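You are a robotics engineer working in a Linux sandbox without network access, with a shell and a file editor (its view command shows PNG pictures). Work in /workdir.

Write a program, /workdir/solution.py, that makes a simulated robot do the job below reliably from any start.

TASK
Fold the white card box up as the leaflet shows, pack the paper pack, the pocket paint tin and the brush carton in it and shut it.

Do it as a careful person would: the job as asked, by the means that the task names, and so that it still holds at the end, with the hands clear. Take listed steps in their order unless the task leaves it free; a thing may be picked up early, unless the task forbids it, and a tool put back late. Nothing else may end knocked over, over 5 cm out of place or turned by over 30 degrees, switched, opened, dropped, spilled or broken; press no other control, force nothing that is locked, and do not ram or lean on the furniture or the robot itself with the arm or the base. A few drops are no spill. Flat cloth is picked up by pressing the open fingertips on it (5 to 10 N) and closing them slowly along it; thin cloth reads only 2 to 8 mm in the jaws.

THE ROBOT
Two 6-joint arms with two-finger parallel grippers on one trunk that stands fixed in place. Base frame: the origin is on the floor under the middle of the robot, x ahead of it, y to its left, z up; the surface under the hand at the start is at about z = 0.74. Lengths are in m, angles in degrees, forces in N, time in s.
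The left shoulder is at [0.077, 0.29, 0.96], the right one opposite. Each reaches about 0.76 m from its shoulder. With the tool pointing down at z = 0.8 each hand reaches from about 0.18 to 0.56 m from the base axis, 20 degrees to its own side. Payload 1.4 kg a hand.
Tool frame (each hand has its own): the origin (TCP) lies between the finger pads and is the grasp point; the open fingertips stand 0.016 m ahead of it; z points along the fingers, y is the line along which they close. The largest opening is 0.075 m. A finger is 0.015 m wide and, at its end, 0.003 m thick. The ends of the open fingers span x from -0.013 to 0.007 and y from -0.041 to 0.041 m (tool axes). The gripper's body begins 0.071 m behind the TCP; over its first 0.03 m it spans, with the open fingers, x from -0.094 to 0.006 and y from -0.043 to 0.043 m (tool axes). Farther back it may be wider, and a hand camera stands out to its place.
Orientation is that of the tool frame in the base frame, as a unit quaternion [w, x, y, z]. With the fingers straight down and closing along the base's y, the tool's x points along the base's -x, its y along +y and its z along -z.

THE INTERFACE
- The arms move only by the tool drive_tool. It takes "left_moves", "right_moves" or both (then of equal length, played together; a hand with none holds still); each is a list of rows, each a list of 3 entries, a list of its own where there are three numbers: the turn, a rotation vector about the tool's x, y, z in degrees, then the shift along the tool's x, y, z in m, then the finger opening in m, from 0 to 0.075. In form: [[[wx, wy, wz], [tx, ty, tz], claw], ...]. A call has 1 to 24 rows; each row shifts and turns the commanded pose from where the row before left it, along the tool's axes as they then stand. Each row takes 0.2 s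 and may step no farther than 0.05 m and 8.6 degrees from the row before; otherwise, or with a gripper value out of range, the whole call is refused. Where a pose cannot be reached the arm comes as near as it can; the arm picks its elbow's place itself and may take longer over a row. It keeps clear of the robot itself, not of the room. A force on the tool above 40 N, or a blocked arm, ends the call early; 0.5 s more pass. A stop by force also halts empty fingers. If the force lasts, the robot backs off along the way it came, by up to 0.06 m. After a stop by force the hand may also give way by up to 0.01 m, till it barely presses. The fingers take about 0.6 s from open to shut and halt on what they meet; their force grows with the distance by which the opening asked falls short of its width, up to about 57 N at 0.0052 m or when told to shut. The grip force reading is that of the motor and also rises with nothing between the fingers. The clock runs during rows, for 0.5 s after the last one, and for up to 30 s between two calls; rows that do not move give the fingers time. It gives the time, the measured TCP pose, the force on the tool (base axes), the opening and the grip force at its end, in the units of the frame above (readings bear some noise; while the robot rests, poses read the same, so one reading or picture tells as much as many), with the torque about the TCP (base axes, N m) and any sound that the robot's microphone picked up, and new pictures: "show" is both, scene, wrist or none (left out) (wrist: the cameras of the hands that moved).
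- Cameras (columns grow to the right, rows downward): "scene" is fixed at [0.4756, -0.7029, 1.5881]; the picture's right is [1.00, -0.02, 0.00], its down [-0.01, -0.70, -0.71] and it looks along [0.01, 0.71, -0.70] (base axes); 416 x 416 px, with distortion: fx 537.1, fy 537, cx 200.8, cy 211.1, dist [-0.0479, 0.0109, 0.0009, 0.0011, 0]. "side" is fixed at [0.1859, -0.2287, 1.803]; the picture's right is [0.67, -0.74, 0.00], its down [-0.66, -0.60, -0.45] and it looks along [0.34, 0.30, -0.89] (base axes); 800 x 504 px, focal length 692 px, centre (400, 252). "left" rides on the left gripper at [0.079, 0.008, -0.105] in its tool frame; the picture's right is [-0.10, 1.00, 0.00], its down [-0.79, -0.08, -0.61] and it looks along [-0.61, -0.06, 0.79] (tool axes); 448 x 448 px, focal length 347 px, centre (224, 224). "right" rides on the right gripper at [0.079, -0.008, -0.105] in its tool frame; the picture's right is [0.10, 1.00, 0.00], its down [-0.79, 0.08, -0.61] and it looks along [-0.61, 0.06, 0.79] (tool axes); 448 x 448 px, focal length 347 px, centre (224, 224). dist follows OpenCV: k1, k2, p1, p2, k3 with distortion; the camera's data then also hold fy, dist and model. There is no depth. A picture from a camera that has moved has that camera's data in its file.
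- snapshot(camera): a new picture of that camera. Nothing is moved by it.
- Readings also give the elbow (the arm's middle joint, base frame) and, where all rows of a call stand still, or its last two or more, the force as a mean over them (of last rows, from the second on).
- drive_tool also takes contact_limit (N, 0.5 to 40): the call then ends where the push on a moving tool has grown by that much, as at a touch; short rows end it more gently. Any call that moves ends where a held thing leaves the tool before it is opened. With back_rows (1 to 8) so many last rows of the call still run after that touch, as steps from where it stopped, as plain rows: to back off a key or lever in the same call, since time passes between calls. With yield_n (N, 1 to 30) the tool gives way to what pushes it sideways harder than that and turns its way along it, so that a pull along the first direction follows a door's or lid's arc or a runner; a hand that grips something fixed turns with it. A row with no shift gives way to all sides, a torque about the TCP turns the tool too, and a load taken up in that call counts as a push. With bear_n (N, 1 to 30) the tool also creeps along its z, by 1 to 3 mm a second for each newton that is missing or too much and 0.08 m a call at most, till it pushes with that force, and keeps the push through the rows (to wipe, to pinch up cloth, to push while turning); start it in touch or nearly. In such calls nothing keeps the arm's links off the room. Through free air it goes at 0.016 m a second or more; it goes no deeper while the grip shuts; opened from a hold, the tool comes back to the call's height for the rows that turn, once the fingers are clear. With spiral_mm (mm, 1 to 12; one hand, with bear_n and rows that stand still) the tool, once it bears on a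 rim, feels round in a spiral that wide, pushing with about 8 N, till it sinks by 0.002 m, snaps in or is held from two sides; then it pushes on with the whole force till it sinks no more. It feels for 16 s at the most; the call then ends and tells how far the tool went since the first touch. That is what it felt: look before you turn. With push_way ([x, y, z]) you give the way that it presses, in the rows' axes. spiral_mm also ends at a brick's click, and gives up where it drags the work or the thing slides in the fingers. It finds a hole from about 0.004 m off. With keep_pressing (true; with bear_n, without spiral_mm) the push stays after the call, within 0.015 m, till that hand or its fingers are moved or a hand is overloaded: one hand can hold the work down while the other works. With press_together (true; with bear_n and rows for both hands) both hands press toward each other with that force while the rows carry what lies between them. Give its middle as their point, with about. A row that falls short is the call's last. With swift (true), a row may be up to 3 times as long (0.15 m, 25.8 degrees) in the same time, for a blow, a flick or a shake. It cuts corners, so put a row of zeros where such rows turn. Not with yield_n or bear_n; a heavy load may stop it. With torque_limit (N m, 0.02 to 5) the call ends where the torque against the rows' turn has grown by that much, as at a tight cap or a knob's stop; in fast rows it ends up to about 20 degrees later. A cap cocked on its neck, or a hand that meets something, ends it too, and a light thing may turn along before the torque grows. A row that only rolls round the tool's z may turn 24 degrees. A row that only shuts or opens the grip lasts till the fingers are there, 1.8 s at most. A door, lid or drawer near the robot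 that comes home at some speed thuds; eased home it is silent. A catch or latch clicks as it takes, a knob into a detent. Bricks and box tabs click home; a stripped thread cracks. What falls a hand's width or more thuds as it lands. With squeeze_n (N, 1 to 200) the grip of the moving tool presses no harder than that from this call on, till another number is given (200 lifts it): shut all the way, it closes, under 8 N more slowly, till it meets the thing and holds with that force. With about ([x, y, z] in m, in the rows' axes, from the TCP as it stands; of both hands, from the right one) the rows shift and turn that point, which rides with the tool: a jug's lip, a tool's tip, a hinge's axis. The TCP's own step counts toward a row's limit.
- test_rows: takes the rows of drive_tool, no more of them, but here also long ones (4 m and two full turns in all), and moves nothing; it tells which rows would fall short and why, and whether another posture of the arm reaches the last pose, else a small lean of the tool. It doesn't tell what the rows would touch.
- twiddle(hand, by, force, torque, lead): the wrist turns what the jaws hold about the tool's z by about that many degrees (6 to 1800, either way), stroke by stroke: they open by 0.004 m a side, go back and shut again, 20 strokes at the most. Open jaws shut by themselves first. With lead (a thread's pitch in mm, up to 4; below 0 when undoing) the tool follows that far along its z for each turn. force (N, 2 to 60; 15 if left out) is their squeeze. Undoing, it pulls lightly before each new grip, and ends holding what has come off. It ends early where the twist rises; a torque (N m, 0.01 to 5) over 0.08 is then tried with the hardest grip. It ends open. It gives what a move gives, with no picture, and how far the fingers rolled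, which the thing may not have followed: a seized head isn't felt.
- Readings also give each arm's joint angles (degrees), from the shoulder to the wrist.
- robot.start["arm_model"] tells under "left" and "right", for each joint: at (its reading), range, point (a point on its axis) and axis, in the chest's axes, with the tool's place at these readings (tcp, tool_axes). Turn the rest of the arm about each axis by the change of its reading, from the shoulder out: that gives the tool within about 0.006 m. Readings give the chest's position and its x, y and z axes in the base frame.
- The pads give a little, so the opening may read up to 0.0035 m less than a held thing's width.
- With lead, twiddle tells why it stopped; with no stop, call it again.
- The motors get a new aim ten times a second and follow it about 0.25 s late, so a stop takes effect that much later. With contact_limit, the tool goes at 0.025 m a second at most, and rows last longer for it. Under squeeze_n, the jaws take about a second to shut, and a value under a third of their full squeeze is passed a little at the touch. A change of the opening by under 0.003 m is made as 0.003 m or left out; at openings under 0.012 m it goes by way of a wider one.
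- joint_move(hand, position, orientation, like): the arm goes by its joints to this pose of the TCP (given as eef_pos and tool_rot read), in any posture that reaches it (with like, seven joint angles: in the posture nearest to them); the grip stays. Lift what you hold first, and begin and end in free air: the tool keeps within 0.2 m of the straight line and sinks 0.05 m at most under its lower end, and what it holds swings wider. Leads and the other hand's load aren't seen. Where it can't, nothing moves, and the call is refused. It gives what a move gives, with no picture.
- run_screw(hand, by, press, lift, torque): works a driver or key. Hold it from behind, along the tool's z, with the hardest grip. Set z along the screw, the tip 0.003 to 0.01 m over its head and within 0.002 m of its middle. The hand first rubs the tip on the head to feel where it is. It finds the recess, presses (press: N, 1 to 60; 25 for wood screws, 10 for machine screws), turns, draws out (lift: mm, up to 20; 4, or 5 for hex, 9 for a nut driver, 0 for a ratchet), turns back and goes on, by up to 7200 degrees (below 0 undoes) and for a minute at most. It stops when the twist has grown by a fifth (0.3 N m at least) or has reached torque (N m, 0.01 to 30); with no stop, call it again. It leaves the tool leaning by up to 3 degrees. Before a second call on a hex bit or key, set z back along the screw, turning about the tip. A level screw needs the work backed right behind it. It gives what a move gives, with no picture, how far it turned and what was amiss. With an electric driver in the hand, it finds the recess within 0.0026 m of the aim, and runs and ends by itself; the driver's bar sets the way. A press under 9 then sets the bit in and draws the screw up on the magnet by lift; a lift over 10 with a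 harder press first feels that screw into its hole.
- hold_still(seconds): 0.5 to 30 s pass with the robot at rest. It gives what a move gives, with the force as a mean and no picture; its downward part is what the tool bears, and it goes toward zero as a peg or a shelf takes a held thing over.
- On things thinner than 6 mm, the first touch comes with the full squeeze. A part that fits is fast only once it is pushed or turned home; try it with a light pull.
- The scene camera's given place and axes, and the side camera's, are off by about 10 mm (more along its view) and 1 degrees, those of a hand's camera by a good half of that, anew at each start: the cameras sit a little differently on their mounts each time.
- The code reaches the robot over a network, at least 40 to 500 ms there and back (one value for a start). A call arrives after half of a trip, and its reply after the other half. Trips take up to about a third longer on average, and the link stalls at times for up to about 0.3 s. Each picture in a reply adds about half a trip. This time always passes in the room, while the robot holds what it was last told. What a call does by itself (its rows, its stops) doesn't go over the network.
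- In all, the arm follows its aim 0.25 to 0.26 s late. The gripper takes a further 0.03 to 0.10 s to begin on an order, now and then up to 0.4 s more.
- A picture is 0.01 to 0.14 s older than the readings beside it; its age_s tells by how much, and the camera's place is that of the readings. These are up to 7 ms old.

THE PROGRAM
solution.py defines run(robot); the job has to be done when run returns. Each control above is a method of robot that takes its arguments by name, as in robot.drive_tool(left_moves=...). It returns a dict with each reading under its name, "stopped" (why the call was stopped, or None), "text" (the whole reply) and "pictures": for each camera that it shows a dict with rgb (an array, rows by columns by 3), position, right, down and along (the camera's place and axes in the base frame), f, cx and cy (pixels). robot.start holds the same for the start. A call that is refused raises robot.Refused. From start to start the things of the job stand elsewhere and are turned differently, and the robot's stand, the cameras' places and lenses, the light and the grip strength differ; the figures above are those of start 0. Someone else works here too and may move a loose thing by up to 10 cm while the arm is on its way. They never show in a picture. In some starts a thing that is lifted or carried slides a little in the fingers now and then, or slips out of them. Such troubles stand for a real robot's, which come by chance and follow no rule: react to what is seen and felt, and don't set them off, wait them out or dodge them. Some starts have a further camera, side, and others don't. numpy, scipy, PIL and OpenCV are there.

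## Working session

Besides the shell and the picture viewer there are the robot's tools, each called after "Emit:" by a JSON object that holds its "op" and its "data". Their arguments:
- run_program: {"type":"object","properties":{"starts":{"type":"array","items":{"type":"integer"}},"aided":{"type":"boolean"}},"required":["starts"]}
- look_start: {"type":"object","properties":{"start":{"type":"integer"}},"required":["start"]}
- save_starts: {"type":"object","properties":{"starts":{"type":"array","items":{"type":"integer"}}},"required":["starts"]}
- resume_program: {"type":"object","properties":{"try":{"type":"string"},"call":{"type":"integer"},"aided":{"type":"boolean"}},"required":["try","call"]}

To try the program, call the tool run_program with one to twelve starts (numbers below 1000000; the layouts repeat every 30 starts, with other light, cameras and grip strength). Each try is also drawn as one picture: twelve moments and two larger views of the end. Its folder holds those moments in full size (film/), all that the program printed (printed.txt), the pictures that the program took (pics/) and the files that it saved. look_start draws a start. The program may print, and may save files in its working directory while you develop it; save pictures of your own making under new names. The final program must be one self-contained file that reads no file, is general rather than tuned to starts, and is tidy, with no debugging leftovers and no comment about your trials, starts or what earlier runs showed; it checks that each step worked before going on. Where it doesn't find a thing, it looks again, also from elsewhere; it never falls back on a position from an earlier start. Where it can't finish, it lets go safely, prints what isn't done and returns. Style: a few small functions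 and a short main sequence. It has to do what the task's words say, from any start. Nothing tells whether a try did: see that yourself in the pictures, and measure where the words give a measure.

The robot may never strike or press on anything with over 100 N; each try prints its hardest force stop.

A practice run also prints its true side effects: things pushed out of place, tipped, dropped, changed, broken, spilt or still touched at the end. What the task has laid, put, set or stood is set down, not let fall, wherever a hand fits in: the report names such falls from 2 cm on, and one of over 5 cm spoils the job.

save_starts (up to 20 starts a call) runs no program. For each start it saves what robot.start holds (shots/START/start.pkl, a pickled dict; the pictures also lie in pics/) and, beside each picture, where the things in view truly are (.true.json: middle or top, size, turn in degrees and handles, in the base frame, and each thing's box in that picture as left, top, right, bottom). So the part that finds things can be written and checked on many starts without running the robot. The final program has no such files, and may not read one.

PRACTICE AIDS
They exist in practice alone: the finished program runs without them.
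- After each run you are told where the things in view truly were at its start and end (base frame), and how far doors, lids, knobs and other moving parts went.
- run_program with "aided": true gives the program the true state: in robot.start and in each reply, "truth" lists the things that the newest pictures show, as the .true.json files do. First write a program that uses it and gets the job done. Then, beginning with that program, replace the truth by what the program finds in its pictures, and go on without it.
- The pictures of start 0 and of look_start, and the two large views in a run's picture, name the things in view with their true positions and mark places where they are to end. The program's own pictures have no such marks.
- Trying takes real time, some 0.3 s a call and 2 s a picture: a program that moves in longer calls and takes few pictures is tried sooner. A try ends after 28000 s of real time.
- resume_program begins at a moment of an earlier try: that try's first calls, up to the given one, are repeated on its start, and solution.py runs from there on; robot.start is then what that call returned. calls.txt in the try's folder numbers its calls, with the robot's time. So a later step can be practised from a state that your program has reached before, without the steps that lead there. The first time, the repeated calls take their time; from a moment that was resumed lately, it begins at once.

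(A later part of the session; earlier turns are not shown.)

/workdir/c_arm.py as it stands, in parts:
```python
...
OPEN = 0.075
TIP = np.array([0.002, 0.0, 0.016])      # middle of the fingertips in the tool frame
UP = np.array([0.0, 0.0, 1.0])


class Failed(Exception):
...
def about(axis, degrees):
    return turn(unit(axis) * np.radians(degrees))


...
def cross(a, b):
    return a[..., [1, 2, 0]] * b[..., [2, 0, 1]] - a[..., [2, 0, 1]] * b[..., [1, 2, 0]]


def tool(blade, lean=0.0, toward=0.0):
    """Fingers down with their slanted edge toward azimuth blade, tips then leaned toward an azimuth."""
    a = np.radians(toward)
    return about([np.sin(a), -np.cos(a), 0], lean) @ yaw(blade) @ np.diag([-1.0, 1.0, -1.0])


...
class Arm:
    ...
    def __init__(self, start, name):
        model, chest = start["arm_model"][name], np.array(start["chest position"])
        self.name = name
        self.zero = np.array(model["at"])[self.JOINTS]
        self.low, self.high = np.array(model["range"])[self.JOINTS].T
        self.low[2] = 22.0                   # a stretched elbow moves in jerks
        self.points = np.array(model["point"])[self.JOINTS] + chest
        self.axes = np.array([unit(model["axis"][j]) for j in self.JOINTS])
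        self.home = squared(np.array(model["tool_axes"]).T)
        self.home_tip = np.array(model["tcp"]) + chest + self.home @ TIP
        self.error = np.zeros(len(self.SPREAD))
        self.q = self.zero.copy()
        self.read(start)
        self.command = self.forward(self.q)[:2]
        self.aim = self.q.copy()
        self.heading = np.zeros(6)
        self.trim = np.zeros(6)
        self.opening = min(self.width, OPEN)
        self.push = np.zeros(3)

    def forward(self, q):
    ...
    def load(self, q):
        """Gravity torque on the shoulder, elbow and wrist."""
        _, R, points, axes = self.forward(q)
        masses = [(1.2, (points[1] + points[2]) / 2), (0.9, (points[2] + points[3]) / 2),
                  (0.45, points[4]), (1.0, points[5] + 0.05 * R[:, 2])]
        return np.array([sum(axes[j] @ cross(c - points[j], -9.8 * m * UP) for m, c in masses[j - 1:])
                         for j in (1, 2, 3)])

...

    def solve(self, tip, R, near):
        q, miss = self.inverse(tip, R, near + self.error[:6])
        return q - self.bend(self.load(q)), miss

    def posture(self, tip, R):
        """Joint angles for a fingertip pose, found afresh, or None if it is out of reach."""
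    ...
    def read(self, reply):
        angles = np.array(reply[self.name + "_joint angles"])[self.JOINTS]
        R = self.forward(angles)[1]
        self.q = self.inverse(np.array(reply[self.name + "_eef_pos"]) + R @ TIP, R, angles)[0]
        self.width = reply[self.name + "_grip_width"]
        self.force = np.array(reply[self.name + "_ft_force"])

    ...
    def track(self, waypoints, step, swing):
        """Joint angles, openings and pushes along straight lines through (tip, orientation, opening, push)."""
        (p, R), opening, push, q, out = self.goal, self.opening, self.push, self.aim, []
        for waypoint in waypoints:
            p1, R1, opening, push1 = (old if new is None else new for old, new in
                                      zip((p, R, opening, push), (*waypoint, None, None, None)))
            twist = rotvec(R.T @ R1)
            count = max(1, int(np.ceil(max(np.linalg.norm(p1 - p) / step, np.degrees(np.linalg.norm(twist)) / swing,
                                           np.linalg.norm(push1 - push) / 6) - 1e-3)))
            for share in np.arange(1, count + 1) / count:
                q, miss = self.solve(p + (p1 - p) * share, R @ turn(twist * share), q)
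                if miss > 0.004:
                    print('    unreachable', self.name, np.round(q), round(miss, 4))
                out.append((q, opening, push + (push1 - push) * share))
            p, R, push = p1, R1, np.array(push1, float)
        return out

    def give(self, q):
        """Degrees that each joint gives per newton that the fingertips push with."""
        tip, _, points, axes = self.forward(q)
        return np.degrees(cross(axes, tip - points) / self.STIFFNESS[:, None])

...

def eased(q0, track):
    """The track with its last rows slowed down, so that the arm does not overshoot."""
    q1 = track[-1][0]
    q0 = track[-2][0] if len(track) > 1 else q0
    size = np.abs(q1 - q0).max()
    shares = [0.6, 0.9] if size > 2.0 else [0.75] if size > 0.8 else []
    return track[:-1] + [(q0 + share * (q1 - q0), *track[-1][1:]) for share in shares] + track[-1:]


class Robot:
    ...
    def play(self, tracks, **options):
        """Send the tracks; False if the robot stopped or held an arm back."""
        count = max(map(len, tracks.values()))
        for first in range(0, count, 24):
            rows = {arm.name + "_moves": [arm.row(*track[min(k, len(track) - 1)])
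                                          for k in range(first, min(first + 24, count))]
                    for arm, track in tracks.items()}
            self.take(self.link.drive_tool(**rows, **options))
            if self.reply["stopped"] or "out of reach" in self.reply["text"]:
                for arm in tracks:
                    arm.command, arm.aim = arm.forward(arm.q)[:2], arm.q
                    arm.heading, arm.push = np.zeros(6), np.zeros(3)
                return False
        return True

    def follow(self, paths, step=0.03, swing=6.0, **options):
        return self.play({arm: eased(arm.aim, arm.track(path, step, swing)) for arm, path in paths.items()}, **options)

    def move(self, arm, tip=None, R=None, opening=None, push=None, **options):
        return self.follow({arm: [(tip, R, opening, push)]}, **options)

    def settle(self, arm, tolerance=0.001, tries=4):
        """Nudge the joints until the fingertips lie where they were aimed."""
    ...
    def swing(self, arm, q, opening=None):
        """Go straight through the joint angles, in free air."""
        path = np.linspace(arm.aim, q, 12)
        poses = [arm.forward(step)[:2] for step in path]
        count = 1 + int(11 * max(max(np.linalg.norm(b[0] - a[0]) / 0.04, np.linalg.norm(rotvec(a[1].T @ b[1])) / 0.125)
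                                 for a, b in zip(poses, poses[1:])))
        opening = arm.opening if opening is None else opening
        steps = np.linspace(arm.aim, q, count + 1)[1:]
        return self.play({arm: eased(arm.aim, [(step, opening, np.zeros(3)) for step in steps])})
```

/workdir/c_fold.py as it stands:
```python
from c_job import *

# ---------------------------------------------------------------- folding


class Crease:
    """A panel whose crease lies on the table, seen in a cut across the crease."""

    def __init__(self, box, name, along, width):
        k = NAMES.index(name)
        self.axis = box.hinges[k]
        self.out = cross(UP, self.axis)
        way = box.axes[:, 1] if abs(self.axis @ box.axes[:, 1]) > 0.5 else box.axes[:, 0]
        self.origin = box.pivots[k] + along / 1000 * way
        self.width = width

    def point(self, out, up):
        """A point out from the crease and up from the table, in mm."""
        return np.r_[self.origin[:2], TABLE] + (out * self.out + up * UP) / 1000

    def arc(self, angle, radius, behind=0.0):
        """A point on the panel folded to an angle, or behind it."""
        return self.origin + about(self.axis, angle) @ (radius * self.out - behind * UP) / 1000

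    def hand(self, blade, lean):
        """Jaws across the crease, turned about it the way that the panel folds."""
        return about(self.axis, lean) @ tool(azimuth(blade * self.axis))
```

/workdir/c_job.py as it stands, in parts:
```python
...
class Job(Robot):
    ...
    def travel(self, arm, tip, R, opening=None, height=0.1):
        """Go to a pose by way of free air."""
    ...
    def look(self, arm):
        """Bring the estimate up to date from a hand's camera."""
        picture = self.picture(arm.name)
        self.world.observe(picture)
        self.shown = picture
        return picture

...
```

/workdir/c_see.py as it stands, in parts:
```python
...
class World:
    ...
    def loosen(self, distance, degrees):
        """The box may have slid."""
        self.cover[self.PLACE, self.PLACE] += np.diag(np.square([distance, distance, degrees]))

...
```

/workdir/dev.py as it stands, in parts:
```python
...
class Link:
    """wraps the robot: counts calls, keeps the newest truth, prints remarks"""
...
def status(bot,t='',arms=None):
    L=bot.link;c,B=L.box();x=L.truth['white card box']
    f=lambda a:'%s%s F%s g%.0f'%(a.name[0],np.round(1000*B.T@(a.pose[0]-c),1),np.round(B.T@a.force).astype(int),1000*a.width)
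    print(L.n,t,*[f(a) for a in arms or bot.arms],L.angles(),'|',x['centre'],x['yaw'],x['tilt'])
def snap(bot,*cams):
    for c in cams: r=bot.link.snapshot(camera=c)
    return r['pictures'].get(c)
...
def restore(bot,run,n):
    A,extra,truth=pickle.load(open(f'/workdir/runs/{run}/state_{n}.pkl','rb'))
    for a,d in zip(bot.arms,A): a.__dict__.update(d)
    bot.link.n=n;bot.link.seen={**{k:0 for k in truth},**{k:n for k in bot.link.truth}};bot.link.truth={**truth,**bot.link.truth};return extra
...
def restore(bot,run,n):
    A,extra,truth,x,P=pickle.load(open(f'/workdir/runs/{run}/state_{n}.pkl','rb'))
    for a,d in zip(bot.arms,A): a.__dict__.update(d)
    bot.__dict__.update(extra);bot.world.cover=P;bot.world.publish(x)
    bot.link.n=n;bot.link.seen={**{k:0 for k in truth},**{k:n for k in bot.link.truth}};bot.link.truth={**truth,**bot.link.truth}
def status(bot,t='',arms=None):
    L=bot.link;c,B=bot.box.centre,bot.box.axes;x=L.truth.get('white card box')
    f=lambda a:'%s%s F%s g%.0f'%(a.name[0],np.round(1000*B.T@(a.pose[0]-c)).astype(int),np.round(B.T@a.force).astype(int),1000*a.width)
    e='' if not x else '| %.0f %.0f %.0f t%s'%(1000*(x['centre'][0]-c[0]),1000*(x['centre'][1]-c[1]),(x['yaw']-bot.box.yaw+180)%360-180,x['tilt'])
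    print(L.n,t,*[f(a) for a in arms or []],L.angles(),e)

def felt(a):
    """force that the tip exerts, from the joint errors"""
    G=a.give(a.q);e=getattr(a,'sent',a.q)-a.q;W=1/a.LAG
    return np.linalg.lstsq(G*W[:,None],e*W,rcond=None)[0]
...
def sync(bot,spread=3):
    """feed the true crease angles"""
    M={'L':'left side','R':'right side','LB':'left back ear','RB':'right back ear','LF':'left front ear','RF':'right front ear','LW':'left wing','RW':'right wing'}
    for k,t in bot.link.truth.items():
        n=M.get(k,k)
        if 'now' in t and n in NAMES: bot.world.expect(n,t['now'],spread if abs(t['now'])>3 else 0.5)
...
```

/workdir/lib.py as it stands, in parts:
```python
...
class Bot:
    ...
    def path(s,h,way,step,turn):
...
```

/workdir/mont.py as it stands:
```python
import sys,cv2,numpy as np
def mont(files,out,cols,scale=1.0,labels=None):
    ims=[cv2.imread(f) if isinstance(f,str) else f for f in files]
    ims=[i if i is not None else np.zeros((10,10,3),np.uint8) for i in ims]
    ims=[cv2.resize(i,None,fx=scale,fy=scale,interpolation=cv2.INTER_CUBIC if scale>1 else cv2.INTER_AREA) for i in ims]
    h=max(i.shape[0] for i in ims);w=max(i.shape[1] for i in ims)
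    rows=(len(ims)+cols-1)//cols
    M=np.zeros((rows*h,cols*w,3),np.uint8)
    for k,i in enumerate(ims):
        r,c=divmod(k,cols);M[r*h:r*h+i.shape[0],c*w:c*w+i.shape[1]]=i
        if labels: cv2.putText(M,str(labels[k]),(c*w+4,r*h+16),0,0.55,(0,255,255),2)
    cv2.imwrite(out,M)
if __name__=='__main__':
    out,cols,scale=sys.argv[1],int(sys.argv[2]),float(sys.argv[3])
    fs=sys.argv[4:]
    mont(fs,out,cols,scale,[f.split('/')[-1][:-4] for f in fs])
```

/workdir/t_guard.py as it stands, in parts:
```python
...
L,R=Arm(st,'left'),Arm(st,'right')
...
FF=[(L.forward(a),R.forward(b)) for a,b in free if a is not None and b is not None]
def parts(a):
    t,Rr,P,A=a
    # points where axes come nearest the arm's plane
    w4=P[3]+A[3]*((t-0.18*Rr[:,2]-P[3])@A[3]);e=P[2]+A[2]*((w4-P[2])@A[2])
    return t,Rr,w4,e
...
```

```bash
cd /workdir && python - <<'E'
s=open('t_guard.py').read();s=s[:s.index('def parts')]
s+='''
def balls(x,F):
    T,Rr,P,A=[np.array(v) for v in zip(*F)]
    tl=lambda v:T+Rr@v
    u=np.linspace(0,1,9)[:,None]
    rod=lambda a,b:a[:,None]+(b-a)[:,None]*u
    ends=[(tl(x[0:3]),tl(x[3:6])),(tl(x[6:9]),P[:,4]),(P[:,4],P[:,3]),(P[:,3],P[:,2]),(tl(x[9:12]),tl(x[9:12]))]
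    return np.concatenate([rod(*e) for e in ends],1),np.repeat(x[12:17],9)
def gap(x,F,who=False):
    a,ra=balls(x,[f[0] for f in F]);b,rb=balls(x,[f[1] for f in F])
    G=(np.linalg.norm(a[:,:,None]-b[:,None],axis=3)-ra[:,None]-rb).reshape(len(a),-1)
    return G.argmin(1) if who else G.min(1)
x0=np.array([0,0,-.016,-.046,0,-.147,-.046,0,-.147,.08,0,-.12,.03,.045,.045,.04,.01])
best=None;rng=np.random.default_rng(0)
for k in range(12):
    r=least_squares(lambda x:np.r_[gap(x,F),np.minimum(gap(x,FF),0),0.1*(x-x0)],x0+rng.normal(0,.012,17)*(k>0),loss='soft_l1',f_scale=.005)
    if best is None or r.cost<best.cost:best=r
x=best.x;print(x[:12].reshape(4,3).round(3),x[12:].round(3));g=gap(x,F);print(np.percentile(g,[0,5,25,50,75,95,100]).round(3))
w=gap(x,F,True);print(np.bincount(np.r_[w//45//9,w%45//9]),np.percentile(gap(x,FF),[0,5,25]))
'''
open('t_guard.py','w').write(s)
E
python t_guard.py | tail -6
```

```text
[[ 0.013  0.094 -0.027]
 [-0.107  0.025 -0.1  ]
 [-0.049  0.001 -0.175]
 [ 0.098  0.012 -0.128]] [0.008 0.047 0.041 0.053 0.004]
[-0.041 -0.018 -0.004  0.     0.005  0.012  0.025]
[ 29 196   0  33  14] [-0.01351666 -0.00354422  0.00803738]
```

```bash
cd /workdir && python - <<'E'
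s=open('t_guard.py').read();s=s[:s.index('def balls')]
s+='''
def balls(x,F):
    T,Rr,P,A=[np.array(v) for v in zip(*F)]
    tl=lambda *v:T+Rr@np.array(v)
    u=np.linspace(0,1,9)[:,None]
    rod=lambda a,b:a[:,None]+(b-a)[:,None]*u
    j5=tl(-.046,0,-.182)
    w4=P[:,3]+A[:,3]*np.sum((j5-P[:,3])*A[:,3],1)[:,None];e=P[:,2]+A[:,2]*np.sum((j5-P[:,2])*A[:,2],1)[:,None];s=P[:,1]+A[:,1]*np.sum((j5-P[:,1])*A[:,1],1)[:,None]
    ends=[(tl(0,0,-.01),tl(-.03,0,-.08)),(tl(-.046,0,x[7]),j5),(j5+A[:,4]*x[8],j5+A[:,4]*x[9]),(j5+A[:,4]*x[10],w4),(w4,e),(e,s),(tl(0.03,0,-.13),tl(x[11],0,x[12]))]
    return np.concatenate([rod(*e) for e in ends],1),np.repeat(x[:7],9)
def gap(x,F,who=False):
    a,ra=balls(x,[f[0] for f in F]);b,rb=balls(x,[f[1] for f in F])
    G=(np.linalg.norm(a[:,:,None]-b[:,None],axis=3)-ra[:,None]-rb).reshape(len(a),-1)
    return G.argmin(1) if who else G.min(1)
x0=np.array([.015,.047,.035,.035,.04,.04,.02,-.12,-.04,.04,0,.085,-.12])
best=None;rng=np.random.default_rng(0)
for k in range(8):
    r=least_squares(lambda x:np.r_[gap(x,F),np.minimum(gap(x,FF),0),0.1*(x-x0)],x0+rng.normal(0,.012,13)*(k>0),loss='soft_l1',f_scale=.005)
    if best is None or r.cost<best.cost:best=r
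x=best.x;print(x.round(3));g=gap(x,F);print(np.percentile(g,[0,5,25,50,75,95,100]).round(3))
w=gap(x,F,True);print(np.bincount(np.r_[w//63//9,w%63//9]),np.percentile(gap(x,FF),[0,5,25]))
'''
open('t_guard.py','w').write(s)
E
python t_guard.py | tail -3
```

```text
  0.001  0.114 -0.106]
[-0.031 -0.015 -0.005  0.001  0.006  0.02   0.056]
[  9  26 176  41   3   0  17] [-0.01178674 -0.00771792  0.00346505]
```

```bash
cd /workdir && python t_guard.py | tail -4 | head -2; python - <<'E'
s=open('c_arm.py').read()
s=s.replace('''    def solve(self, tip, R, near):''','''    def hull(self, q):
        """Balls (x, y, z, radius) that the other arm has to keep out of."""
        tip, R, points, axes = self.forward(q)
        body, wrist = tip + R @ [-0.046, 0, -0.12], tip + R @ [-0.046, 0, -0.182]
        shoulder, elbow, cuff = (points[j] + axes[j] * ((wrist - points[j]) @ axes[j]) for j in (1, 2, 3))
        rods = [(tip, tip + R @ [-0.03, 0, -0.08], 0.02), (body, wrist, 0.047), (wrist, cuff, 0.045),
                (wrist - 0.04 * axes[4], wrist + 0.04 * axes[4], 0.045), (cuff, elbow, 0.047), (elbow, shoulder, 0.045),
                (body, tip + R @ [0.095, 0, -0.115], 0.02)]
        return np.array([[*p, radius] for a, b, radius in rods for p in np.linspace(a, b, 7)])

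    def solve(self, tip, R, near):''')
s=s.replace('''def eased(q0, track):''','''def clearance(a, b):
    """The gap between two sets of balls."""
    return np.min(np.linalg.norm(a[:, None, :3] - b[:, :3], axis=2) - a[:, None, 3] - b[:, 3])


def eased(q0, track):''')
open('c_arm.py','w').write(s)
E
cat > t2.py <<'E'
exec(open('t_guard.py').read().split('F=[(L.f')[0])
print(np.percentile([clearance(L.hull(a),R.hull(b)) for a,b,_ in D],[0,5,25,50,75,95,100]).round(3))
from c_fold import *
box=Box([425,82,0],np.zeros(len(NAMES)))
ql=L.posture(box.at(65,20,0),tool(0))
for y in(0,-30,-55):
  for al in(0,15,30):
    c=Crease(box,'left side',y,49.7);H=about([1,0,0],al)@c.hand(1,-12)
    q=R.posture(c.point(30,60),H);print(y,al,None if q is None else (clearance(L.hull(ql),R.hull(q)).round(3),q.round()))
E
python t2.py
```

```text
[ 0.02   0.043  0.038  0.047  0.03   0.04  -0.004 -0.136 -0.056  0.058
  0.001  0.114 -0.106]
136 67 [0.004  0.005  0.0075 0.011  0.012 ]
[-0.053 -0.035 -0.012 -0.001  0.009  0.018  0.057]
0 0 (np.float64(-0.016), array([ 64.,  52.,  68.,  55., 101., -27.]))
0 15 (np.float64(0.006), array([ 61.,  39.,  92.,  31.,  93., -28.]))
0 30 (np.float64(0.047), array([ 58.,  30., 110.,   8.,  85., -28.]))
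-30 0 (np.float64(0.002), array([ 62.,  46.,  80.,  49., 101., -28.]))
-30 15 (np.float64(0.029), array([ 59.,  34., 100.,  27.,  93., -30.]))
-30 30 (np.float64(0.07), array([ 55.,  25., 117.,   6.,  84., -30.]))
-55 0 (np.float64(0.017), array([ 61.,  41.,  88.,  45., 100., -30.]))
-55 15 (np.float64(0.05), array([ 57.,  30., 107.,  25.,  92., -32.]))
-55 30 (np.float64(0.085), array([ 53.,  22., 122.,   4.,  83., -32.]))
```

```bash
cd /workdir && cat > solution.py <<'E'
import sys; sys.path.insert(0,'/workdir')
from c_fold import *
from dev import *
def stiff(bot,a):
    r=bot.reply;tip,R,pts,ax=a.forward(a.q);tcp=tip-R@TIP
    tau=cross(ax,tcp-pts)@np.array(r[a.name+'_ft_force'])+ax@np.array(r[a.name+'_wrist_torque'])
    print('   tau',np.round(tau,2),'err',np.round(a.sent-a.q,1))
def run(robot):
    bot=Job(Link(robot));L,R=bot.arms;w=bot.world
    restore(bot,'016_start18',18)
    B=bot.box.axes;P=bot.box.at
    bot.travel(L,P(65,0,70),B@tool(0),OPEN,0.07);bot.look(L)
    B=bot.box.axes;P=bot.box.at
    bot.move(L,P(55,0,3),step=0.02)
    bot.move(L,push=-22*UP);status(bot,'pin',[L])
    g=0.03
    for trial in range(2):
        c=Crease(bot.box,'left side',-30,49.7)
        H=about(B[:,0],18)@c.hand(1,-12)
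        off=about(c.axis,-12)@c.out*g/2
        bot.travel(R,c.point(58,45)-off,H,g,0.045);w.loosen(2,0.5);bot.look(R)
        c=Crease(bot.box,'left side',-30,49.7)
        bot.move(R,c.point(58,0)-off,push=-4*UP,step=0.01);status(bot,'down',[R])
        bot.move(R,c.point(49.7,0)-off,push=-3*UP-7*c.out,step=0.004);status(bot,'in',[R]);stiff(bot,R)
        def step(a):
            n=about(c.axis,a+90)@c.out
            return (c.arc(a,49.7,1.4)-off,None,None,-6*c.out+3*n)
        bot.follow({R:[step(a) for a in(15,30,45)]});status(bot,'up',[R,L]);stiff(bot,R)
        bot.follow({R:[(c.point(60,30)-off,None,None,np.zeros(3)),(c.point(65,45)-off,)]});status(bot,'off',[R])
        sync(bot)
    snap(bot,'scene')
E
```

```text
(no output)
```

Emit:
{"op": "resume_program", "data": {"try": "016_start18", "call": 18, "aided": true}}

```text
start 18: the program crashed; ended at 51 s after 5 calls; force stops 0; side effects: kit box is still touched; picture: runs/024_start18/film.png
truly, at the start (base frame, m): white card box middle [0.425, 0.082, 0.741], turned 0.0 degrees; paper pack middle [0.293, -0.107, 0.748], turned 147.0 degrees; white card box inside top [0.425, 0.083, 0.743], turned 0.0 degrees; pocket paint tin middle [0.311, -0.221, 0.749], turned -162.0 degrees; brush carton middle [0.585, -0.137, 0.748], turned -134.0 degrees; white card box left side middle [0.313, 0.081, 0.741], turned to 0.0 degrees (shut 90.0, open 0.0); white card box left back ear middle [0.313, 0.182, 0.741], turned to 0.0 degrees (shut 90.0, open 0.0); white card box left front ear middle [0.313, -0.021, 0.741], turned to -0.0 degrees (shut 90.0, open 0.0); white card box back wall middle [0.424, 0.183, 0.741], turned to -0.0 degrees (shut 90.0, open 0.0); white card box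 front wall middle [0.425, -0.02, 0.741], turned to -0.0 degrees (shut 90.0, open 0.0); white card box wall top middle [0.425, -0.049, 0.741], turned to -0.0 degrees (shut 90.0, open 0.0); white card box left lid wing middle [0.323, 0.283, 0.741], turned to 0.0 degrees (shut 90.0, open 0.0); white card box inner wall middle [0.425, -0.077, 0.741], turned to -0.0 degrees (shut 90.0, open 0.0); white card box lid middle [0.424, 0.28, 0.741], turned to 0.0 degrees (shut 90.0, open 0.0); white card box right side middle [0.536, 0.082, 0.741], turned to 0.0 degrees (shut 90.0, open 0.0); white card box right back ear middle [0.536, 0.183, 0.741], turned to 0.0 degrees (shut 90.0, open 0.0)
truly, at the end (base frame, m): white card box middle [0.425, 0.082, 0.741], turned 0.0 degrees; paper pack middle [0.293, -0.107, 0.748], turned 147.0 degrees; white card box inside top [0.425, 0.083, 0.743], turned 0.0 degrees; pocket paint tin middle [0.311, -0.221, 0.749], turned -162.0 degrees; brush carton middle [0.585, -0.137, 0.748], turned -134.0 degrees; white card box right side middle [0.536, 0.082, 0.741], turned to 0.0 degrees (shut 90.0, open 0.0); white card box left front ear middle [0.313, -0.021, 0.742], turned to -0.0 degrees (shut 90.0, open 0.0); white card box right back ear middle [0.536, 0.183, 0.741], turned to 0.0 degrees (shut 90.0, open 0.0); white card box left side middle [0.313, 0.081, 0.742], turned to 0.0 degrees (shut 90.0, open 0.0); white card box right front ear middle [0.536, -0.021, 0.742], turned to 0.0 degrees (shut 90.0, open 0.0); white card box front wall middle [0.425, -0.02, 0.742], turned to 0.0 degrees (shut 90.0, open 0.0); white card box back wall middle [0.424, 0.183, 0.741], turned to 0.0 degrees (shut 90.0, open 0.0); white card box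 wall top middle [0.425, -0.049, 0.742], turned to -0.0 degrees (shut 90.0, open 0.0); white card box inner wall middle [0.425, -0.077, 0.742], turned to -0.0 degrees (shut 90.0, open 0.0); white card box left back ear middle [0.313, 0.182, 0.741], turned to 0.0 degrees (shut 90.0, open 0.0); white card box right lid wing middle [0.525, 0.283, 0.741], turned to 0.0 degrees (shut 90.0, open 0.0)
truly, parts that move: white card box left side turns from 90 (shut) to 0 (open) degrees: 0 at the start, 0 to 0 on the way, 0 at the end; white card box left back ear turns from 90 (shut) to 0 (open) degrees: 0 at the start, 0 to 0 on the way, 0 at the end; white card box left front ear turns from 90 (shut) to 0 (open) degrees: -0 at the start, -0 to -0 on the way, -0 at the end; white card box back wall turns from 90 (shut) to 0 (open) degrees: -0 at the start, -0 to -0 on the way, 0 at the end; white card box front wall turns from 90 (shut) to 0 (open) degrees: -0 at the start, -0 to -0 on the way, 0 at the end; white card box wall top turns from 90 (shut) to 0 (open) degrees: -0 at the start, -0 to -0 on the way, -0 at the end; white card box left lid wing turns from 90 (shut) to 0 (open) degrees: 0 at the start, 0 to 0 on the way, 0 at the end; white card box inner wall turns from 90 (shut) to 0 (open) degrees: -0 at the start, -0 to -0 on the way, -0 at the end
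22 pin l(53,-1,-3)F(-0,0,-25)g75  | 8 1 -0 t0
  ! 23 right hand out of reach, approached as far as the arm can: row 20 (row 20: the arm would meet the other arm; short by 0.033 m and 6.0 degrees)
Traceback (most recent call last):
  File "solution.py", line 21, in run
    bot.travel(R,c.point(58,45)-off,H,g,0.045);w.loosen(2,0.5);bot.look(R)
    ~~~~~~~~~~^^^^^^^^^^^^^^^^^^^^^^^^^^^^^^^^
  File "/workdir/c_job.py", line 44, in travel
    raise Failed(f"the {arm.name} hand cannot get there")
c_arm.Failed: the right hand cannot get there
```

View /workdir/runs/024_start18/film.png

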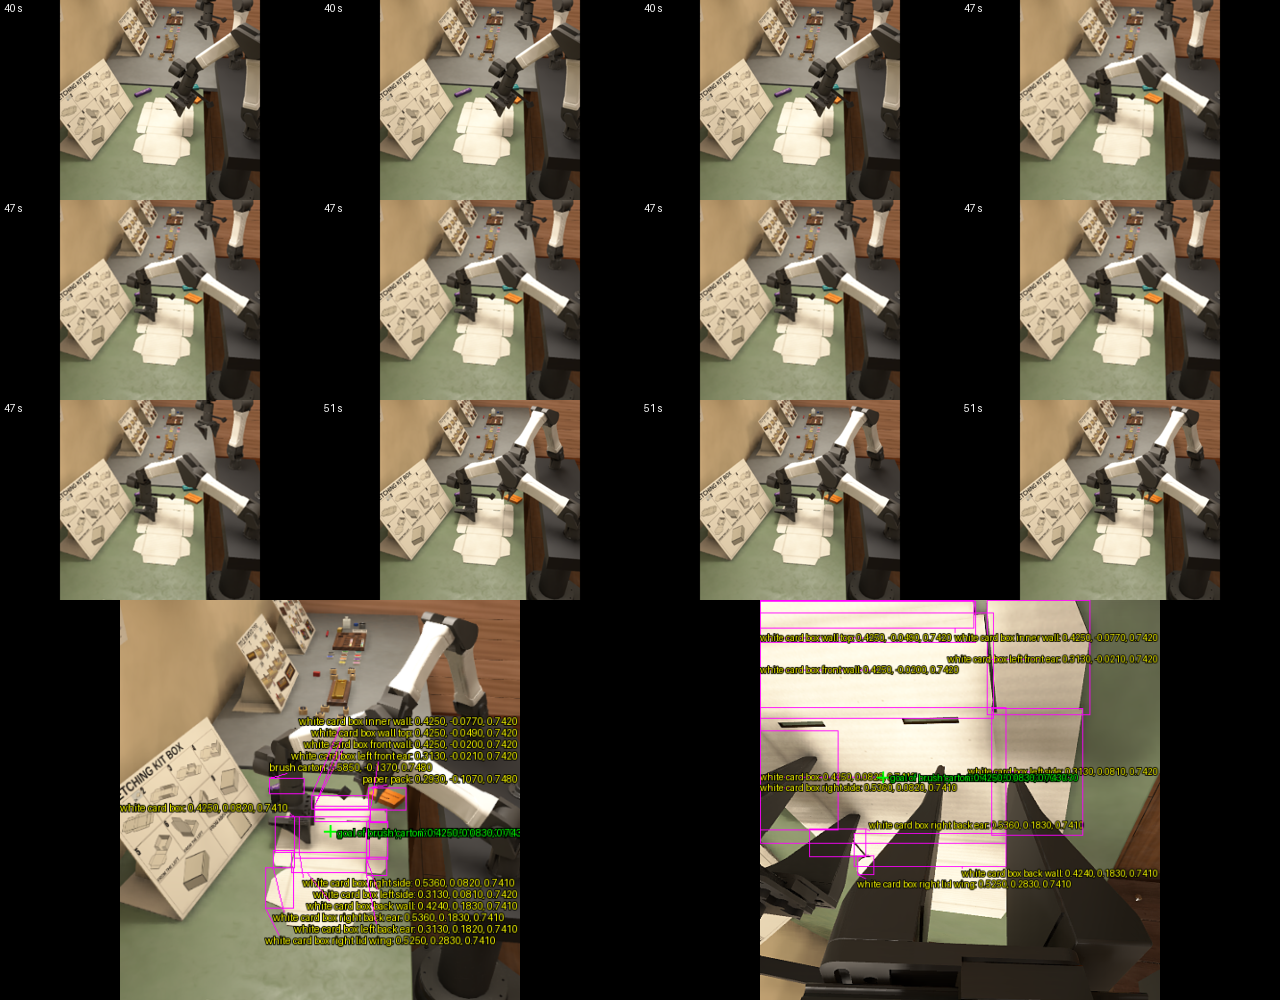

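```bash
cd /workdir && cat > solution.py <<'E'
import sys; sys.path.insert(0,'/workdir')
from c_fold import *
from dev import *
def stiff(bot,a):
    r=bot.reply;tip,R,pts,ax=a.forward(a.q);tcp=tip-R@TIP
    tau=cross(ax,tcp-pts)@np.array(r[a.name+'_ft_force'])+ax@np.array(r[a.name+'_wrist_torque'])
    print('   tau',np.round(tau,2),'err',np.round(a.sent-a.q,1))
def run(robot):
    bot=Job(Link(robot));L,R=bot.arms;w=bot.world
    restore(bot,'016_start18',18)
    B=bot.box.axes;P=bot.box.at
    g=0.03
    c=Crease(bot.box,'left side',-35,49.7)
    H=about(B[:,0],20)@c.hand(1,-12)
    off=about(c.axis,-12)@c.out*g/2
    bot.travel(R,c.point(58,45)-off,H,g,0.045)
    bot.travel(L,P(65,25,70),B@tool(0),OPEN,0.07);bot.look(L)
    B=bot.box.axes;P=bot.box.at
    bot.move(L,P(55,25,3),step=0.02)
    bot.move(L,push=-22*UP);status(bot,'pin',[L])
    print(clearance(L.hull(L.sent),R.hull(R.q)))
    for trial in range(2):
        w.loosen(2,0.5);bot.look(R)
        c=Crease(bot.box,'left side',-35,49.7)
        bot.move(R,c.point(58,0)-off,push=-4*UP,step=0.01);status(bot,'down',[R])
        bot.move(R,c.point(49.7,0)-off,push=-3*UP-7*c.out,step=0.004);status(bot,'in',[R]);stiff(bot,R)
        def step(a):
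            n=about(c.axis,a+90)@c.out
            return (c.arc(a,49.7,1.4)-off,None,None,-6*c.out+3*n)
        bot.follow({R:[step(a) for a in(15,30,45)]});status(bot,'up',[R,L]);stiff(bot,R)
        bot.follow({R:[(c.point(60,30)-off,None,None,np.zeros(3)),(c.point(65,45)-off,)]});status(bot,'off',[R])
        sync(bot)
    snap(bot,'scene')
E
```

```text
(no output)
```

Emit:
{"op": "resume_program", "data": {"try": "016_start18", "call": 18, "aided": true}}

```text
start 18: the program ran to its end; ended at 65 s after 16 calls; force stops 0; side effects: kit box is still touched; picture: runs/025_start18/film.png
truly, at the start (base frame, m): white card box middle [0.425, 0.082, 0.741], turned 0.0 degrees; paper pack middle [0.293, -0.107, 0.748], turned 147.0 degrees; white card box inside top [0.425, 0.083, 0.743], turned 0.0 degrees; pocket paint tin middle [0.311, -0.221, 0.749], turned -162.0 degrees; brush carton middle [0.585, -0.137, 0.748], turned -134.0 degrees; white card box left side middle [0.313, 0.081, 0.741], turned to 0.0 degrees (shut 90.0, open 0.0); white card box left back ear middle [0.313, 0.182, 0.741], turned to 0.0 degrees (shut 90.0, open 0.0); white card box left front ear middle [0.313, -0.021, 0.741], turned to -0.0 degrees (shut 90.0, open 0.0); white card box back wall middle [0.424, 0.183, 0.741], turned to -0.0 degrees (shut 90.0, open 0.0); white card box front wall middle [0.425, -0.02, 0.741], turned to -0.0 degrees (shut 90.0, open 0.0); white card box wall top middle [0.425, -0.049, 0.741], turned to -0.0 degrees (shut 90.0, open 0.0); white card box left lid wing middle [0.323, 0.283, 0.741], turned to 0.0 degrees (shut 90.0, open 0.0); white card box inner wall middle [0.425, -0.077, 0.741], turned to -0.0 degrees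 (shut 90.0, open 0.0); white card box lid middle [0.424, 0.28, 0.741], turned to 0.0 degrees (shut 90.0, open 0.0); white card box right side middle [0.536, 0.082, 0.741], turned to 0.0 degrees (shut 90.0, open 0.0); white card box right back ear middle [0.536, 0.183, 0.741], turned to 0.0 degrees (shut 90.0, open 0.0)
truly, at the end (base frame, m): white card box middle [0.425, 0.081, 0.741], turned 0.0 degrees; paper pack middle [0.293, -0.107, 0.748], turned 147.0 degrees; white card box inside top [0.425, 0.083, 0.743], turned 0.0 degrees; pocket paint tin middle [0.311, -0.221, 0.749], turned -162.0 degrees; brush carton middle [0.585, -0.137, 0.748], turned -134.0 degrees; white card box right side middle [0.536, 0.082, 0.742], turned to 0.0 degrees (shut 90.0, open 0.0); white card box left side middle [0.313, 0.081, 0.742], turned to 0.0 degrees (shut 90.0, open 0.0); white card box left front ear middle [0.314, -0.021, 0.742], turned to 0.0 degrees (shut 90.0, open 0.0); white card box back wall middle [0.424, 0.183, 0.741], turned to 0.0 degrees (shut 90.0, open 0.0); white card box right back ear middle [0.536, 0.183, 0.742], turned to 0.0 degrees (shut 90.0, open 0.0); white card box front wall middle [0.425, -0.02, 0.742], turned to -0.0 degrees (shut 90.0, open 0.0); white card box right front ear middle [0.537, -0.021, 0.742], turned to -0.0 degrees (shut 90.0, open 0.0); white card box left back ear middle [0.313, 0.182, 0.742], turned to 0.0 degrees (shut 90.0, open 0.0); white card box wall top middle [0.425, -0.049, 0.742], turned to -0.0 degrees (shut 90.0, open 0.0); white card box lid middle [0.424, 0.28, 0.742], turned to -0.0 degrees (shut 90.0, open 0.0); white card box right lid wing middle [0.525, 0.283, 0.742], turned to 0.0 degrees (shut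 90.0, open 0.0)
truly, parts that move: white card box left side turns from 90 (shut) to 0 (open) degrees: 0 at the start, 0 to 0 on the way, 0 at the end; white card box left back ear turns from 90 (shut) to 0 (open) degrees: 0 at the start, 0 to 0 on the way, 0 at the end; white card box left front ear turns from 90 (shut) to 0 (open) degrees: -0 at the start, -0 to -0 on the way, 0 at the end; white card box back wall turns from 90 (shut) to 0 (open) degrees: -0 at the start, -0 to -0 on the way, 0 at the end; white card box front wall turns from 90 (shut) to 0 (open) degrees: -0 at the start, -0 to -0 on the way, -0 at the end; white card box wall top turns from 90 (shut) to 0 (open) degrees: -0 at the start, -0 to -0 on the way, -0 at the end; white card box left lid wing turns from 90 (shut) to 0 (open) degrees: 0 at the start, 0 to 0 on the way, 0 at the end; white card box inner wall turns from 90 (shut) to 0 (open) degrees: -0 at the start, -0 to -0 on the way, -0 at the end
23 pin l(49,26,-3)F(-0,0,-24)g75  | 9 1 -0 t0
0.04685783246040426
25 down r(-142,-47,4)F(3,4,-14)g30  | 10 1 -0 t0
26 in r(-130,-49,5)F(10,3,-11)g30  | 10 1 -0 t0
   tau [ 1.87 -0.57  1.97  1.53 -0.63  0.27] err [-2.1  2.6 -1.7 -7.7  5.1 -2.6]
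  ! 27 right hand out of reach, approached as far as the arm can: row 2 (row 2: the arm would meet the other arm; short by 0.009 m and 0.0 degrees)
27 up r(-74,-23,47)F(-3,-6,11)g30 l(50,26,-3)F(-0,0,-24)g75  | 10 0 -0 t0
   tau [-0.49  0.5   0.23  0.1   0.02  0.04] err [-1.5 -2.4 -4.3  3.2  1.7 -2.3]
28 off r(-121,-21,66)F(-2,-1,1)g30  | 10 0 -0 t0
30 down r(-128,-44,7)F(5,6,-16)g30  | 10 1 -0 t0
31 in r(-118,-43,8)F(11,5,-14)g30  | 10 1 -0 t0
   tau [ 2.7   0.33  3.18  1.95 -1.02  0.49] err [-1.9  2.5 -0.7 -5.3  2.9 -1.4]
  ! 32 right hand out of reach, approached as far as the arm can: row 3 (row 3: the arm would meet the other arm; short by 0.008 m and 0.0 degrees)
32 up r(-52,-11,90)F(1,-0,-3)g30 l(50,27,-3)F(-0,0,-24)g75  | 10 1 -0 t0
   tau [-0.07  0.24  0.09  0.05 -0.06  0.02] err [-0.7 -0.2 -0.3  2.4 -0.4 -0.6]
33 off r(-132,-36,52)F(-3,-1,2)g30  | 10 1 -0 t0
```

```bash
cd /workdir && python - <<'E'
s=open('c_arm.py').read()
s=s.replace("self.push = np.zeros(3)","self.push = FREE").replace("np.zeros(6), np.zeros(3)\n","np.zeros(6), FREE\n").replace("(step, opening, np.zeros(3))","(step, opening, FREE)")
s=s.replace('''UP = np.array([0.0, 0.0, 1.0])
''','''UP = np.array([0.0, 0.0, 1.0])
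FREE = np.zeros(6)                       # force and torque of a hand that pushes on nothing
''')
s=s.replace('''            count = max(1, int(np.ceil(max(np.linalg.norm(p1 - p) / step, np.degrees(np.linalg.norm(twist)) / swing,
                                           np.linalg.norm(push1 - push) / 6) - 1e-3)))
''','''            degrees = np.degrees(np.linalg.norm(twist)) + np.linalg.norm(self.give(q) @ (push1 - push))
            count = max(1, int(np.ceil(max(np.linalg.norm(p1 - p) / step, degrees / swing) - 1e-3)))
''')
s=s.replace('''        """Degrees that each joint gives per newton that the fingertips push with."""''','''        """Degrees that each joint gives per unit of force and torque that the fingertips exert."""''')
s=s.replace("np.degrees(cross(axes, tip - points) / self.STIFFNESS[:, None])","np.degrees(np.c_[cross(axes, tip - points), axes] / self.STIFFNESS[:, None])")
s=s.replace('''def tool(blade''','''def wrench(force, lever=(0, 0, 0)):
    return np.r_[force, np.cross(lever, force)]


def tool(blade''')
open('c_arm.py','w').write(s)
s=open('dev.py').read()
s=s.replace("G=a.give(a.q);e=","G=a.give(a.q)[:,:3];e=")
s+='''
LOG=[]
def logtau(bot,a):
    from c_arm import cross,TIP
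    r=bot.reply;tip,R,pts,ax=a.forward(a.q);tcp=tip-R@TIP
    tau=cross(ax,tcp-pts)@np.array(r[a.name+'_ft_force'])+ax@np.array(r[a.name+'_wrist_torque'])
    LOG.append((tau,a.sent-a.q,a.q));pickle.dump(LOG,open('tau.pkl','wb'))
def lean(bot,a,c):
    z=a.pose[1][:,2];return np.degrees(np.arctan2(z@c.out,-z[2]))
'''
open('dev.py','w').write(s)
open('c_fold.py','a').write('''def prise(bot, arm, crease, blade, most=35, press=24, first=20, last=6, lift=4, squeeze=20):
    """Lift a flat panel by its edge, with the inner fingertip holding the card down."""
    def pose(angle, inset, force, spare=0.0):
        inner = crease.point(-inset, 2.8)
        edge = crease.arc(angle, crease.width, 1.4) + spare / 1000 * crease.out
        span = edge - inner
        lean = np.degrees(np.arctan2(span[2], span @ crease.out))
        raising = about(crease.axis, angle) @ UP * lift * min(angle / 15, 1)
        push = wrench(-force * UP, -0.4 * span if angle == 0 else -0.5 * span) + wrench(raising, span / 2)
        return (inner + edge) / 2, crease.hand(blade, lean), np.linalg.norm(span) - 0.001, push

    tip, R, _, _ = pose(0, first, 0, 5)
    bot.follow({arm: [(tip + 0.012 * UP, R, OPEN)]})
    bot.settle(arm)
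    bot.follow({arm: [(tip - 0.003 * UP, R, OPEN, FREE), (tip, R, OPEN, pose(0, first, press, 5)[3])]}, step=0.006)
    status(bot, 'pressed %.1f' % lean(bot, arm, crease), [arm]); logtau(bot, arm)
    bot.follow({arm: [pose(0, first - 3, press)]}, squeeze_n=squeeze)
    status(bot, 'closed %.1f gf%.0f' % (lean(bot, arm, crease), bot.reply[arm.name + '_grip_force']), [arm]); logtau(bot, arm)
    steps = [pose(most * s, first - 3 + (last - first + 3) * s, press) for s in np.linspace(0, 1, 6)[1:]]
    bot.play({arm: arm.track(steps, 0.05, 12)})
    status(bot, 'up %.1f/%.1f gf%.0f' % (lean(bot, arm, crease), np.degrees(np.arctan2(steps[-1][1][:, 2] @ crease.out, -steps[-1][1][2, 2])), bot.reply[arm.name + '_grip_force']), [arm]); logtau(bot, arm)
    tip, R = steps[-1][:2]
    bot.follow({arm: [(tip, R, None, FREE), (tip + 0.01 * UP, R, OPEN), (crease.point(15, 60), crease.hand(blade, 0))]})
    status(bot, 'off', [arm]); logtau(bot, arm)
from dev import status, lean, logtau
''')
E
cat > solution.py <<'E'
import sys; sys.path.insert(0,'/workdir')
from c_fold import *
from dev import *
def run(robot):
    bot=Job(Link(robot));L,R=bot.arms;w=bot.world
    restore(bot,'016_start18',18)
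    for name,along,width,blade in(('left side',40,49.7,-1),('flap',0,41.4,1),('left wing',15,40.7,-1)):
        c=Crease(bot.box,name,along,width)
        if L.posture(c.point(15,60),c.hand(blade,0)) is None: blade=-blade
        bot.travel(L,c.point(15,60),c.hand(blade,0),OPEN,0.06)
        sync(bot);w.loosen(3,1);bot.look(L)
        c=Crease(bot.box,name,along,width)
        prise(bot,L,c,blade)
E
```

```text
(no output)
```

Emit:
{"op": "resume_program", "data": {"try": "016_start18", "call": 18, "aided": true}}

```text
start 18: the program ran to its end; ended at 86 s after 31 calls; force stops 0; side effects: none; picture: runs/026_start18/film.png
truly, at the start (base frame, m): white card box middle [0.425, 0.082, 0.741], turned 0.0 degrees; paper pack middle [0.293, -0.107, 0.748], turned 147.0 degrees; white card box inside top [0.425, 0.083, 0.743], turned 0.0 degrees; pocket paint tin middle [0.311, -0.221, 0.749], turned -162.0 degrees; brush carton middle [0.585, -0.137, 0.748], turned -134.0 degrees; white card box left side middle [0.313, 0.081, 0.741], turned to 0.0 degrees (shut 90.0, open 0.0); white card box left back ear middle [0.313, 0.182, 0.741], turned to 0.0 degrees (shut 90.0, open 0.0); white card box left front ear middle [0.313, -0.021, 0.741], turned to -0.0 degrees (shut 90.0, open 0.0); white card box back wall middle [0.424, 0.183, 0.741], turned to -0.0 degrees (shut 90.0, open 0.0); white card box front wall middle [0.425, -0.02, 0.741], turned to -0.0 degrees (shut 90.0, open 0.0); white card box wall top middle [0.425, -0.049, 0.741], turned to -0.0 degrees (shut 90.0, open 0.0); white card box left lid wing middle [0.323, 0.283, 0.741], turned to 0.0 degrees (shut 90.0, open 0.0); white card box inner wall middle [0.425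, -0.077, 0.741], turned to -0.0 degrees (shut 90.0, open 0.0); white card box lid middle [0.424, 0.28, 0.741], turned to 0.0 degrees (shut 90.0, open 0.0); white card box right side middle [0.536, 0.082, 0.741], turned to 0.0 degrees (shut 90.0, open 0.0); white card box right back ear middle [0.536, 0.183, 0.741], turned to 0.0 degrees (shut 90.0, open 0.0)
truly, at the end (base frame, m): white card box middle [0.425, 0.081, 0.742], turned 0.0 degrees; paper pack middle [0.293, -0.107, 0.748], turned 147.0 degrees; white card box inside top [0.425, 0.083, 0.743], turned 0.0 degrees; pocket paint tin middle [0.311, -0.221, 0.749], turned -162.0 degrees; brush carton middle [0.585, -0.137, 0.748], turned -134.0 degrees; white card box left lid wing middle [0.324, 0.282, 0.747], turned to 16.5 degrees (shut 90.0, open 0.0); white card box lid middle [0.424, 0.279, 0.741], turned to 0.0 degrees (shut 90.0, open 0.0); white card box left back ear middle [0.314, 0.182, 0.748], turned to 0.0 degrees (shut 90.0, open 0.0); white card box lid flap middle [0.424, 0.37, 0.748], turned to 17.5 degrees (shut 90.0, open 0.0); white card box back wall middle [0.424, 0.183, 0.742], turned to -0.0 degrees (shut 90.0, open 0.0); white card box right lid wing middle [0.525, 0.283, 0.742], turned to 0.0 degrees (shut 90.0, open 0.0); white card box left side middle [0.314, 0.081, 0.748], turned to 14.9 degrees (shut 90.0, open 0.0); white card box right back ear middle [0.536, 0.183, 0.742], turned to 0.0 degrees (shut 90.0, open 0.0); white card box right side middle [0.537, 0.082, 0.742], turned to 0.0 degrees (shut 90.0, open 0.0); white card box left front ear middle [0.315, -0.022, 0.748], turned to 0.0 degrees (shut 90.0, open 0.0); white card box front wall middle [0.425, -0.021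, 0.742], turned to 0.0 degrees (shut 90.0, open 0.0)
truly, parts that move: white card box left side turns from 90 (shut) to 0 (open) degrees: 0 at the start, 0 to 39.6 on the way, 14.9 at the end; white card box left back ear turns from 90 (shut) to 0 (open) degrees: 0 at the start, 0 to 0 on the way, 0 at the end; white card box left front ear turns from 90 (shut) to 0 (open) degrees: -0 at the start, -0 to -0 on the way, 0 at the end; white card box back wall turns from 90 (shut) to 0 (open) degrees: -0 at the start, -0.1 to -0 on the way, -0 at the end; white card box front wall turns from 90 (shut) to 0 (open) degrees: -0 at the start, -0 to 0.2 on the way, 0 at the end; white card box wall top turns from 90 (shut) to 0 (open) degrees: -0 at the start, -0 to -0 on the way, -0 at the end; white card box left lid wing turns from 90 (shut) to 0 (open) degrees: 0 at the start, 0 to 42 on the way, 16.5 at the end; white card box inner wall turns from 90 (shut) to 0 (open) degrees: -0 at the start, -0 to -0 on the way, -0 at the end
24 pressed -1.3 l(-109,41,0)F(-3,-0,-18)g75  | 11 2 0 t0
25 closed -1.7 gf3 l(-107,39,0)F(-2,-1,-19)g68  | 9 1 0 t0
26 up 27.2/28.7 gf7 l(-98,42,14)F(-1,-1,-20)g61 L=40 | 9 1 0 t0
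27 off l(-103,41,60)F(0,-1,2)g75 L=15 | 12 1 0 t0
35 pressed -1.6 l(-4,284,-1)F(0,2,-17)g74 L=15 | 14 -5 -0 t0
36 closed -1.7 gf4 l(-3,281,-1)F(1,1,-17)g68 L=15 | 14 -2 -0 t0
37 up 24.5/28.5 gf7 l(-3,272,12)F(2,-0,-14)g60 L=15 flap=43 | 14 -1 -0 t0
38 off l(-2,284,57)F(0,-0,6)g75 L=15 flap=18 | 14 -4 -0 t0
46 pressed -0.9 l(-103,212,-0)F(-4,-2,-14)g75 L=15 flap=18 | 14 -2 -0 t0
47 closed -1.1 gf6 l(-103,211,-1)F(-2,-0,-20)g61 L=15 flap=18 | 12 -2 1 t0
48 up 26.3/27.8 gf8 l(-91,214,13)F(-1,-0,-22)g55 L=15 LW=42 flap=18 | 12 -2 1 t0
49 off l(-98,213,61)F(1,0,1)g75 L=15 LW=16 flap=18 | 13 -3 -0 t0
```

```bash
cd /workdir && python - <<'E'
import pickle,numpy as np
L=pickle.load(open('runs/026_start18/tau.pkl','rb'))
T=np.array([l[0] for l in L]);E=np.radians([l[1] for l in L])
for j in range(6):
    k,b=np.polyfit(E[:,j],-T[:,j],1);print(j,round(k,1),round(b,2),np.std(-T[:,j]-k*E[:,j]-b).round(2),np.degrees(np.ptp(E[:,j])).round(1))
E
cat t_top.py | head -40; python - <<'E'
import json,glob
for f in sorted(glob.glob('/workdir/shots/3/pics/*true.json'))[:1]:
    d=json.load(open(f));print(type(d),[t['name'] for t in (d if isinstance(d,list) else d['things'])])
E
```

```text
0 53.1 0.0 0.43 1.4
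1 55.6 1.16 0.51 7.9
2 52.4 1.02 0.53 4.5
3 11.3 0.16 0.47 17.5
4 9.7 -0.05 0.26 8.5
5 8.2 0.0 0.06 7.7
from c_see import *
from dev import *
import json,time,sys
from mont import mont
class K: pass
ims=[];cell=0.004
xs=np.arange(0.9,0.1,-cell);ys=np.arange(0.7,-0.4,-cell)
grid=np.stack(np.meshgrid(xs,ys,[TABLE],indexing='ij'),-1)[:,:,0]
for s in range(30):
    k=K();k.start=pickle.load(open(f'shots/{s}/start.pkl','rb'))
    bot=Robot(k);w=World(bot);P=[Picture(n,k.start['pictures'][n],bot) for n in ['side','scene']]
    w.find_blank(P);p=P[1];p.calibrate(w.state[w.PARTS[p.name]])
    v=cv2.remap(p.rgb[...,::-1].copy(),p.project(grid).astype(np.float32),None,cv2.INTER_LINEAR)
    for x in(0.3,0.6): cv2.line(v,(0,int((0.9-x)/cell)),(999,int((0.9-x)/cell)),(255,0,0),1)
    for y in(0,0.3): cv2.line(v,(int((0.7-y)/cell),0),(int((0.7-y)/cell),999),(255,0,0),1)
    ims.append(v)
mont(ims,'v/a.png',6,1,[str(i) for i in range(30)])
<class 'dict'> ['white card box', 'paper pack', 'white card box inside', 'pocket paint tin', 'brush carton', 'white card box left side', 'white card box left back ear', 'white card box left front ear', 'white card box left lid wing', 'white card box back wall', 'white card box front wall', 'white card box lid', 'white card box wall top', 'white card box inner wall', 'white card box right side', 'white card box right back ear']
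```

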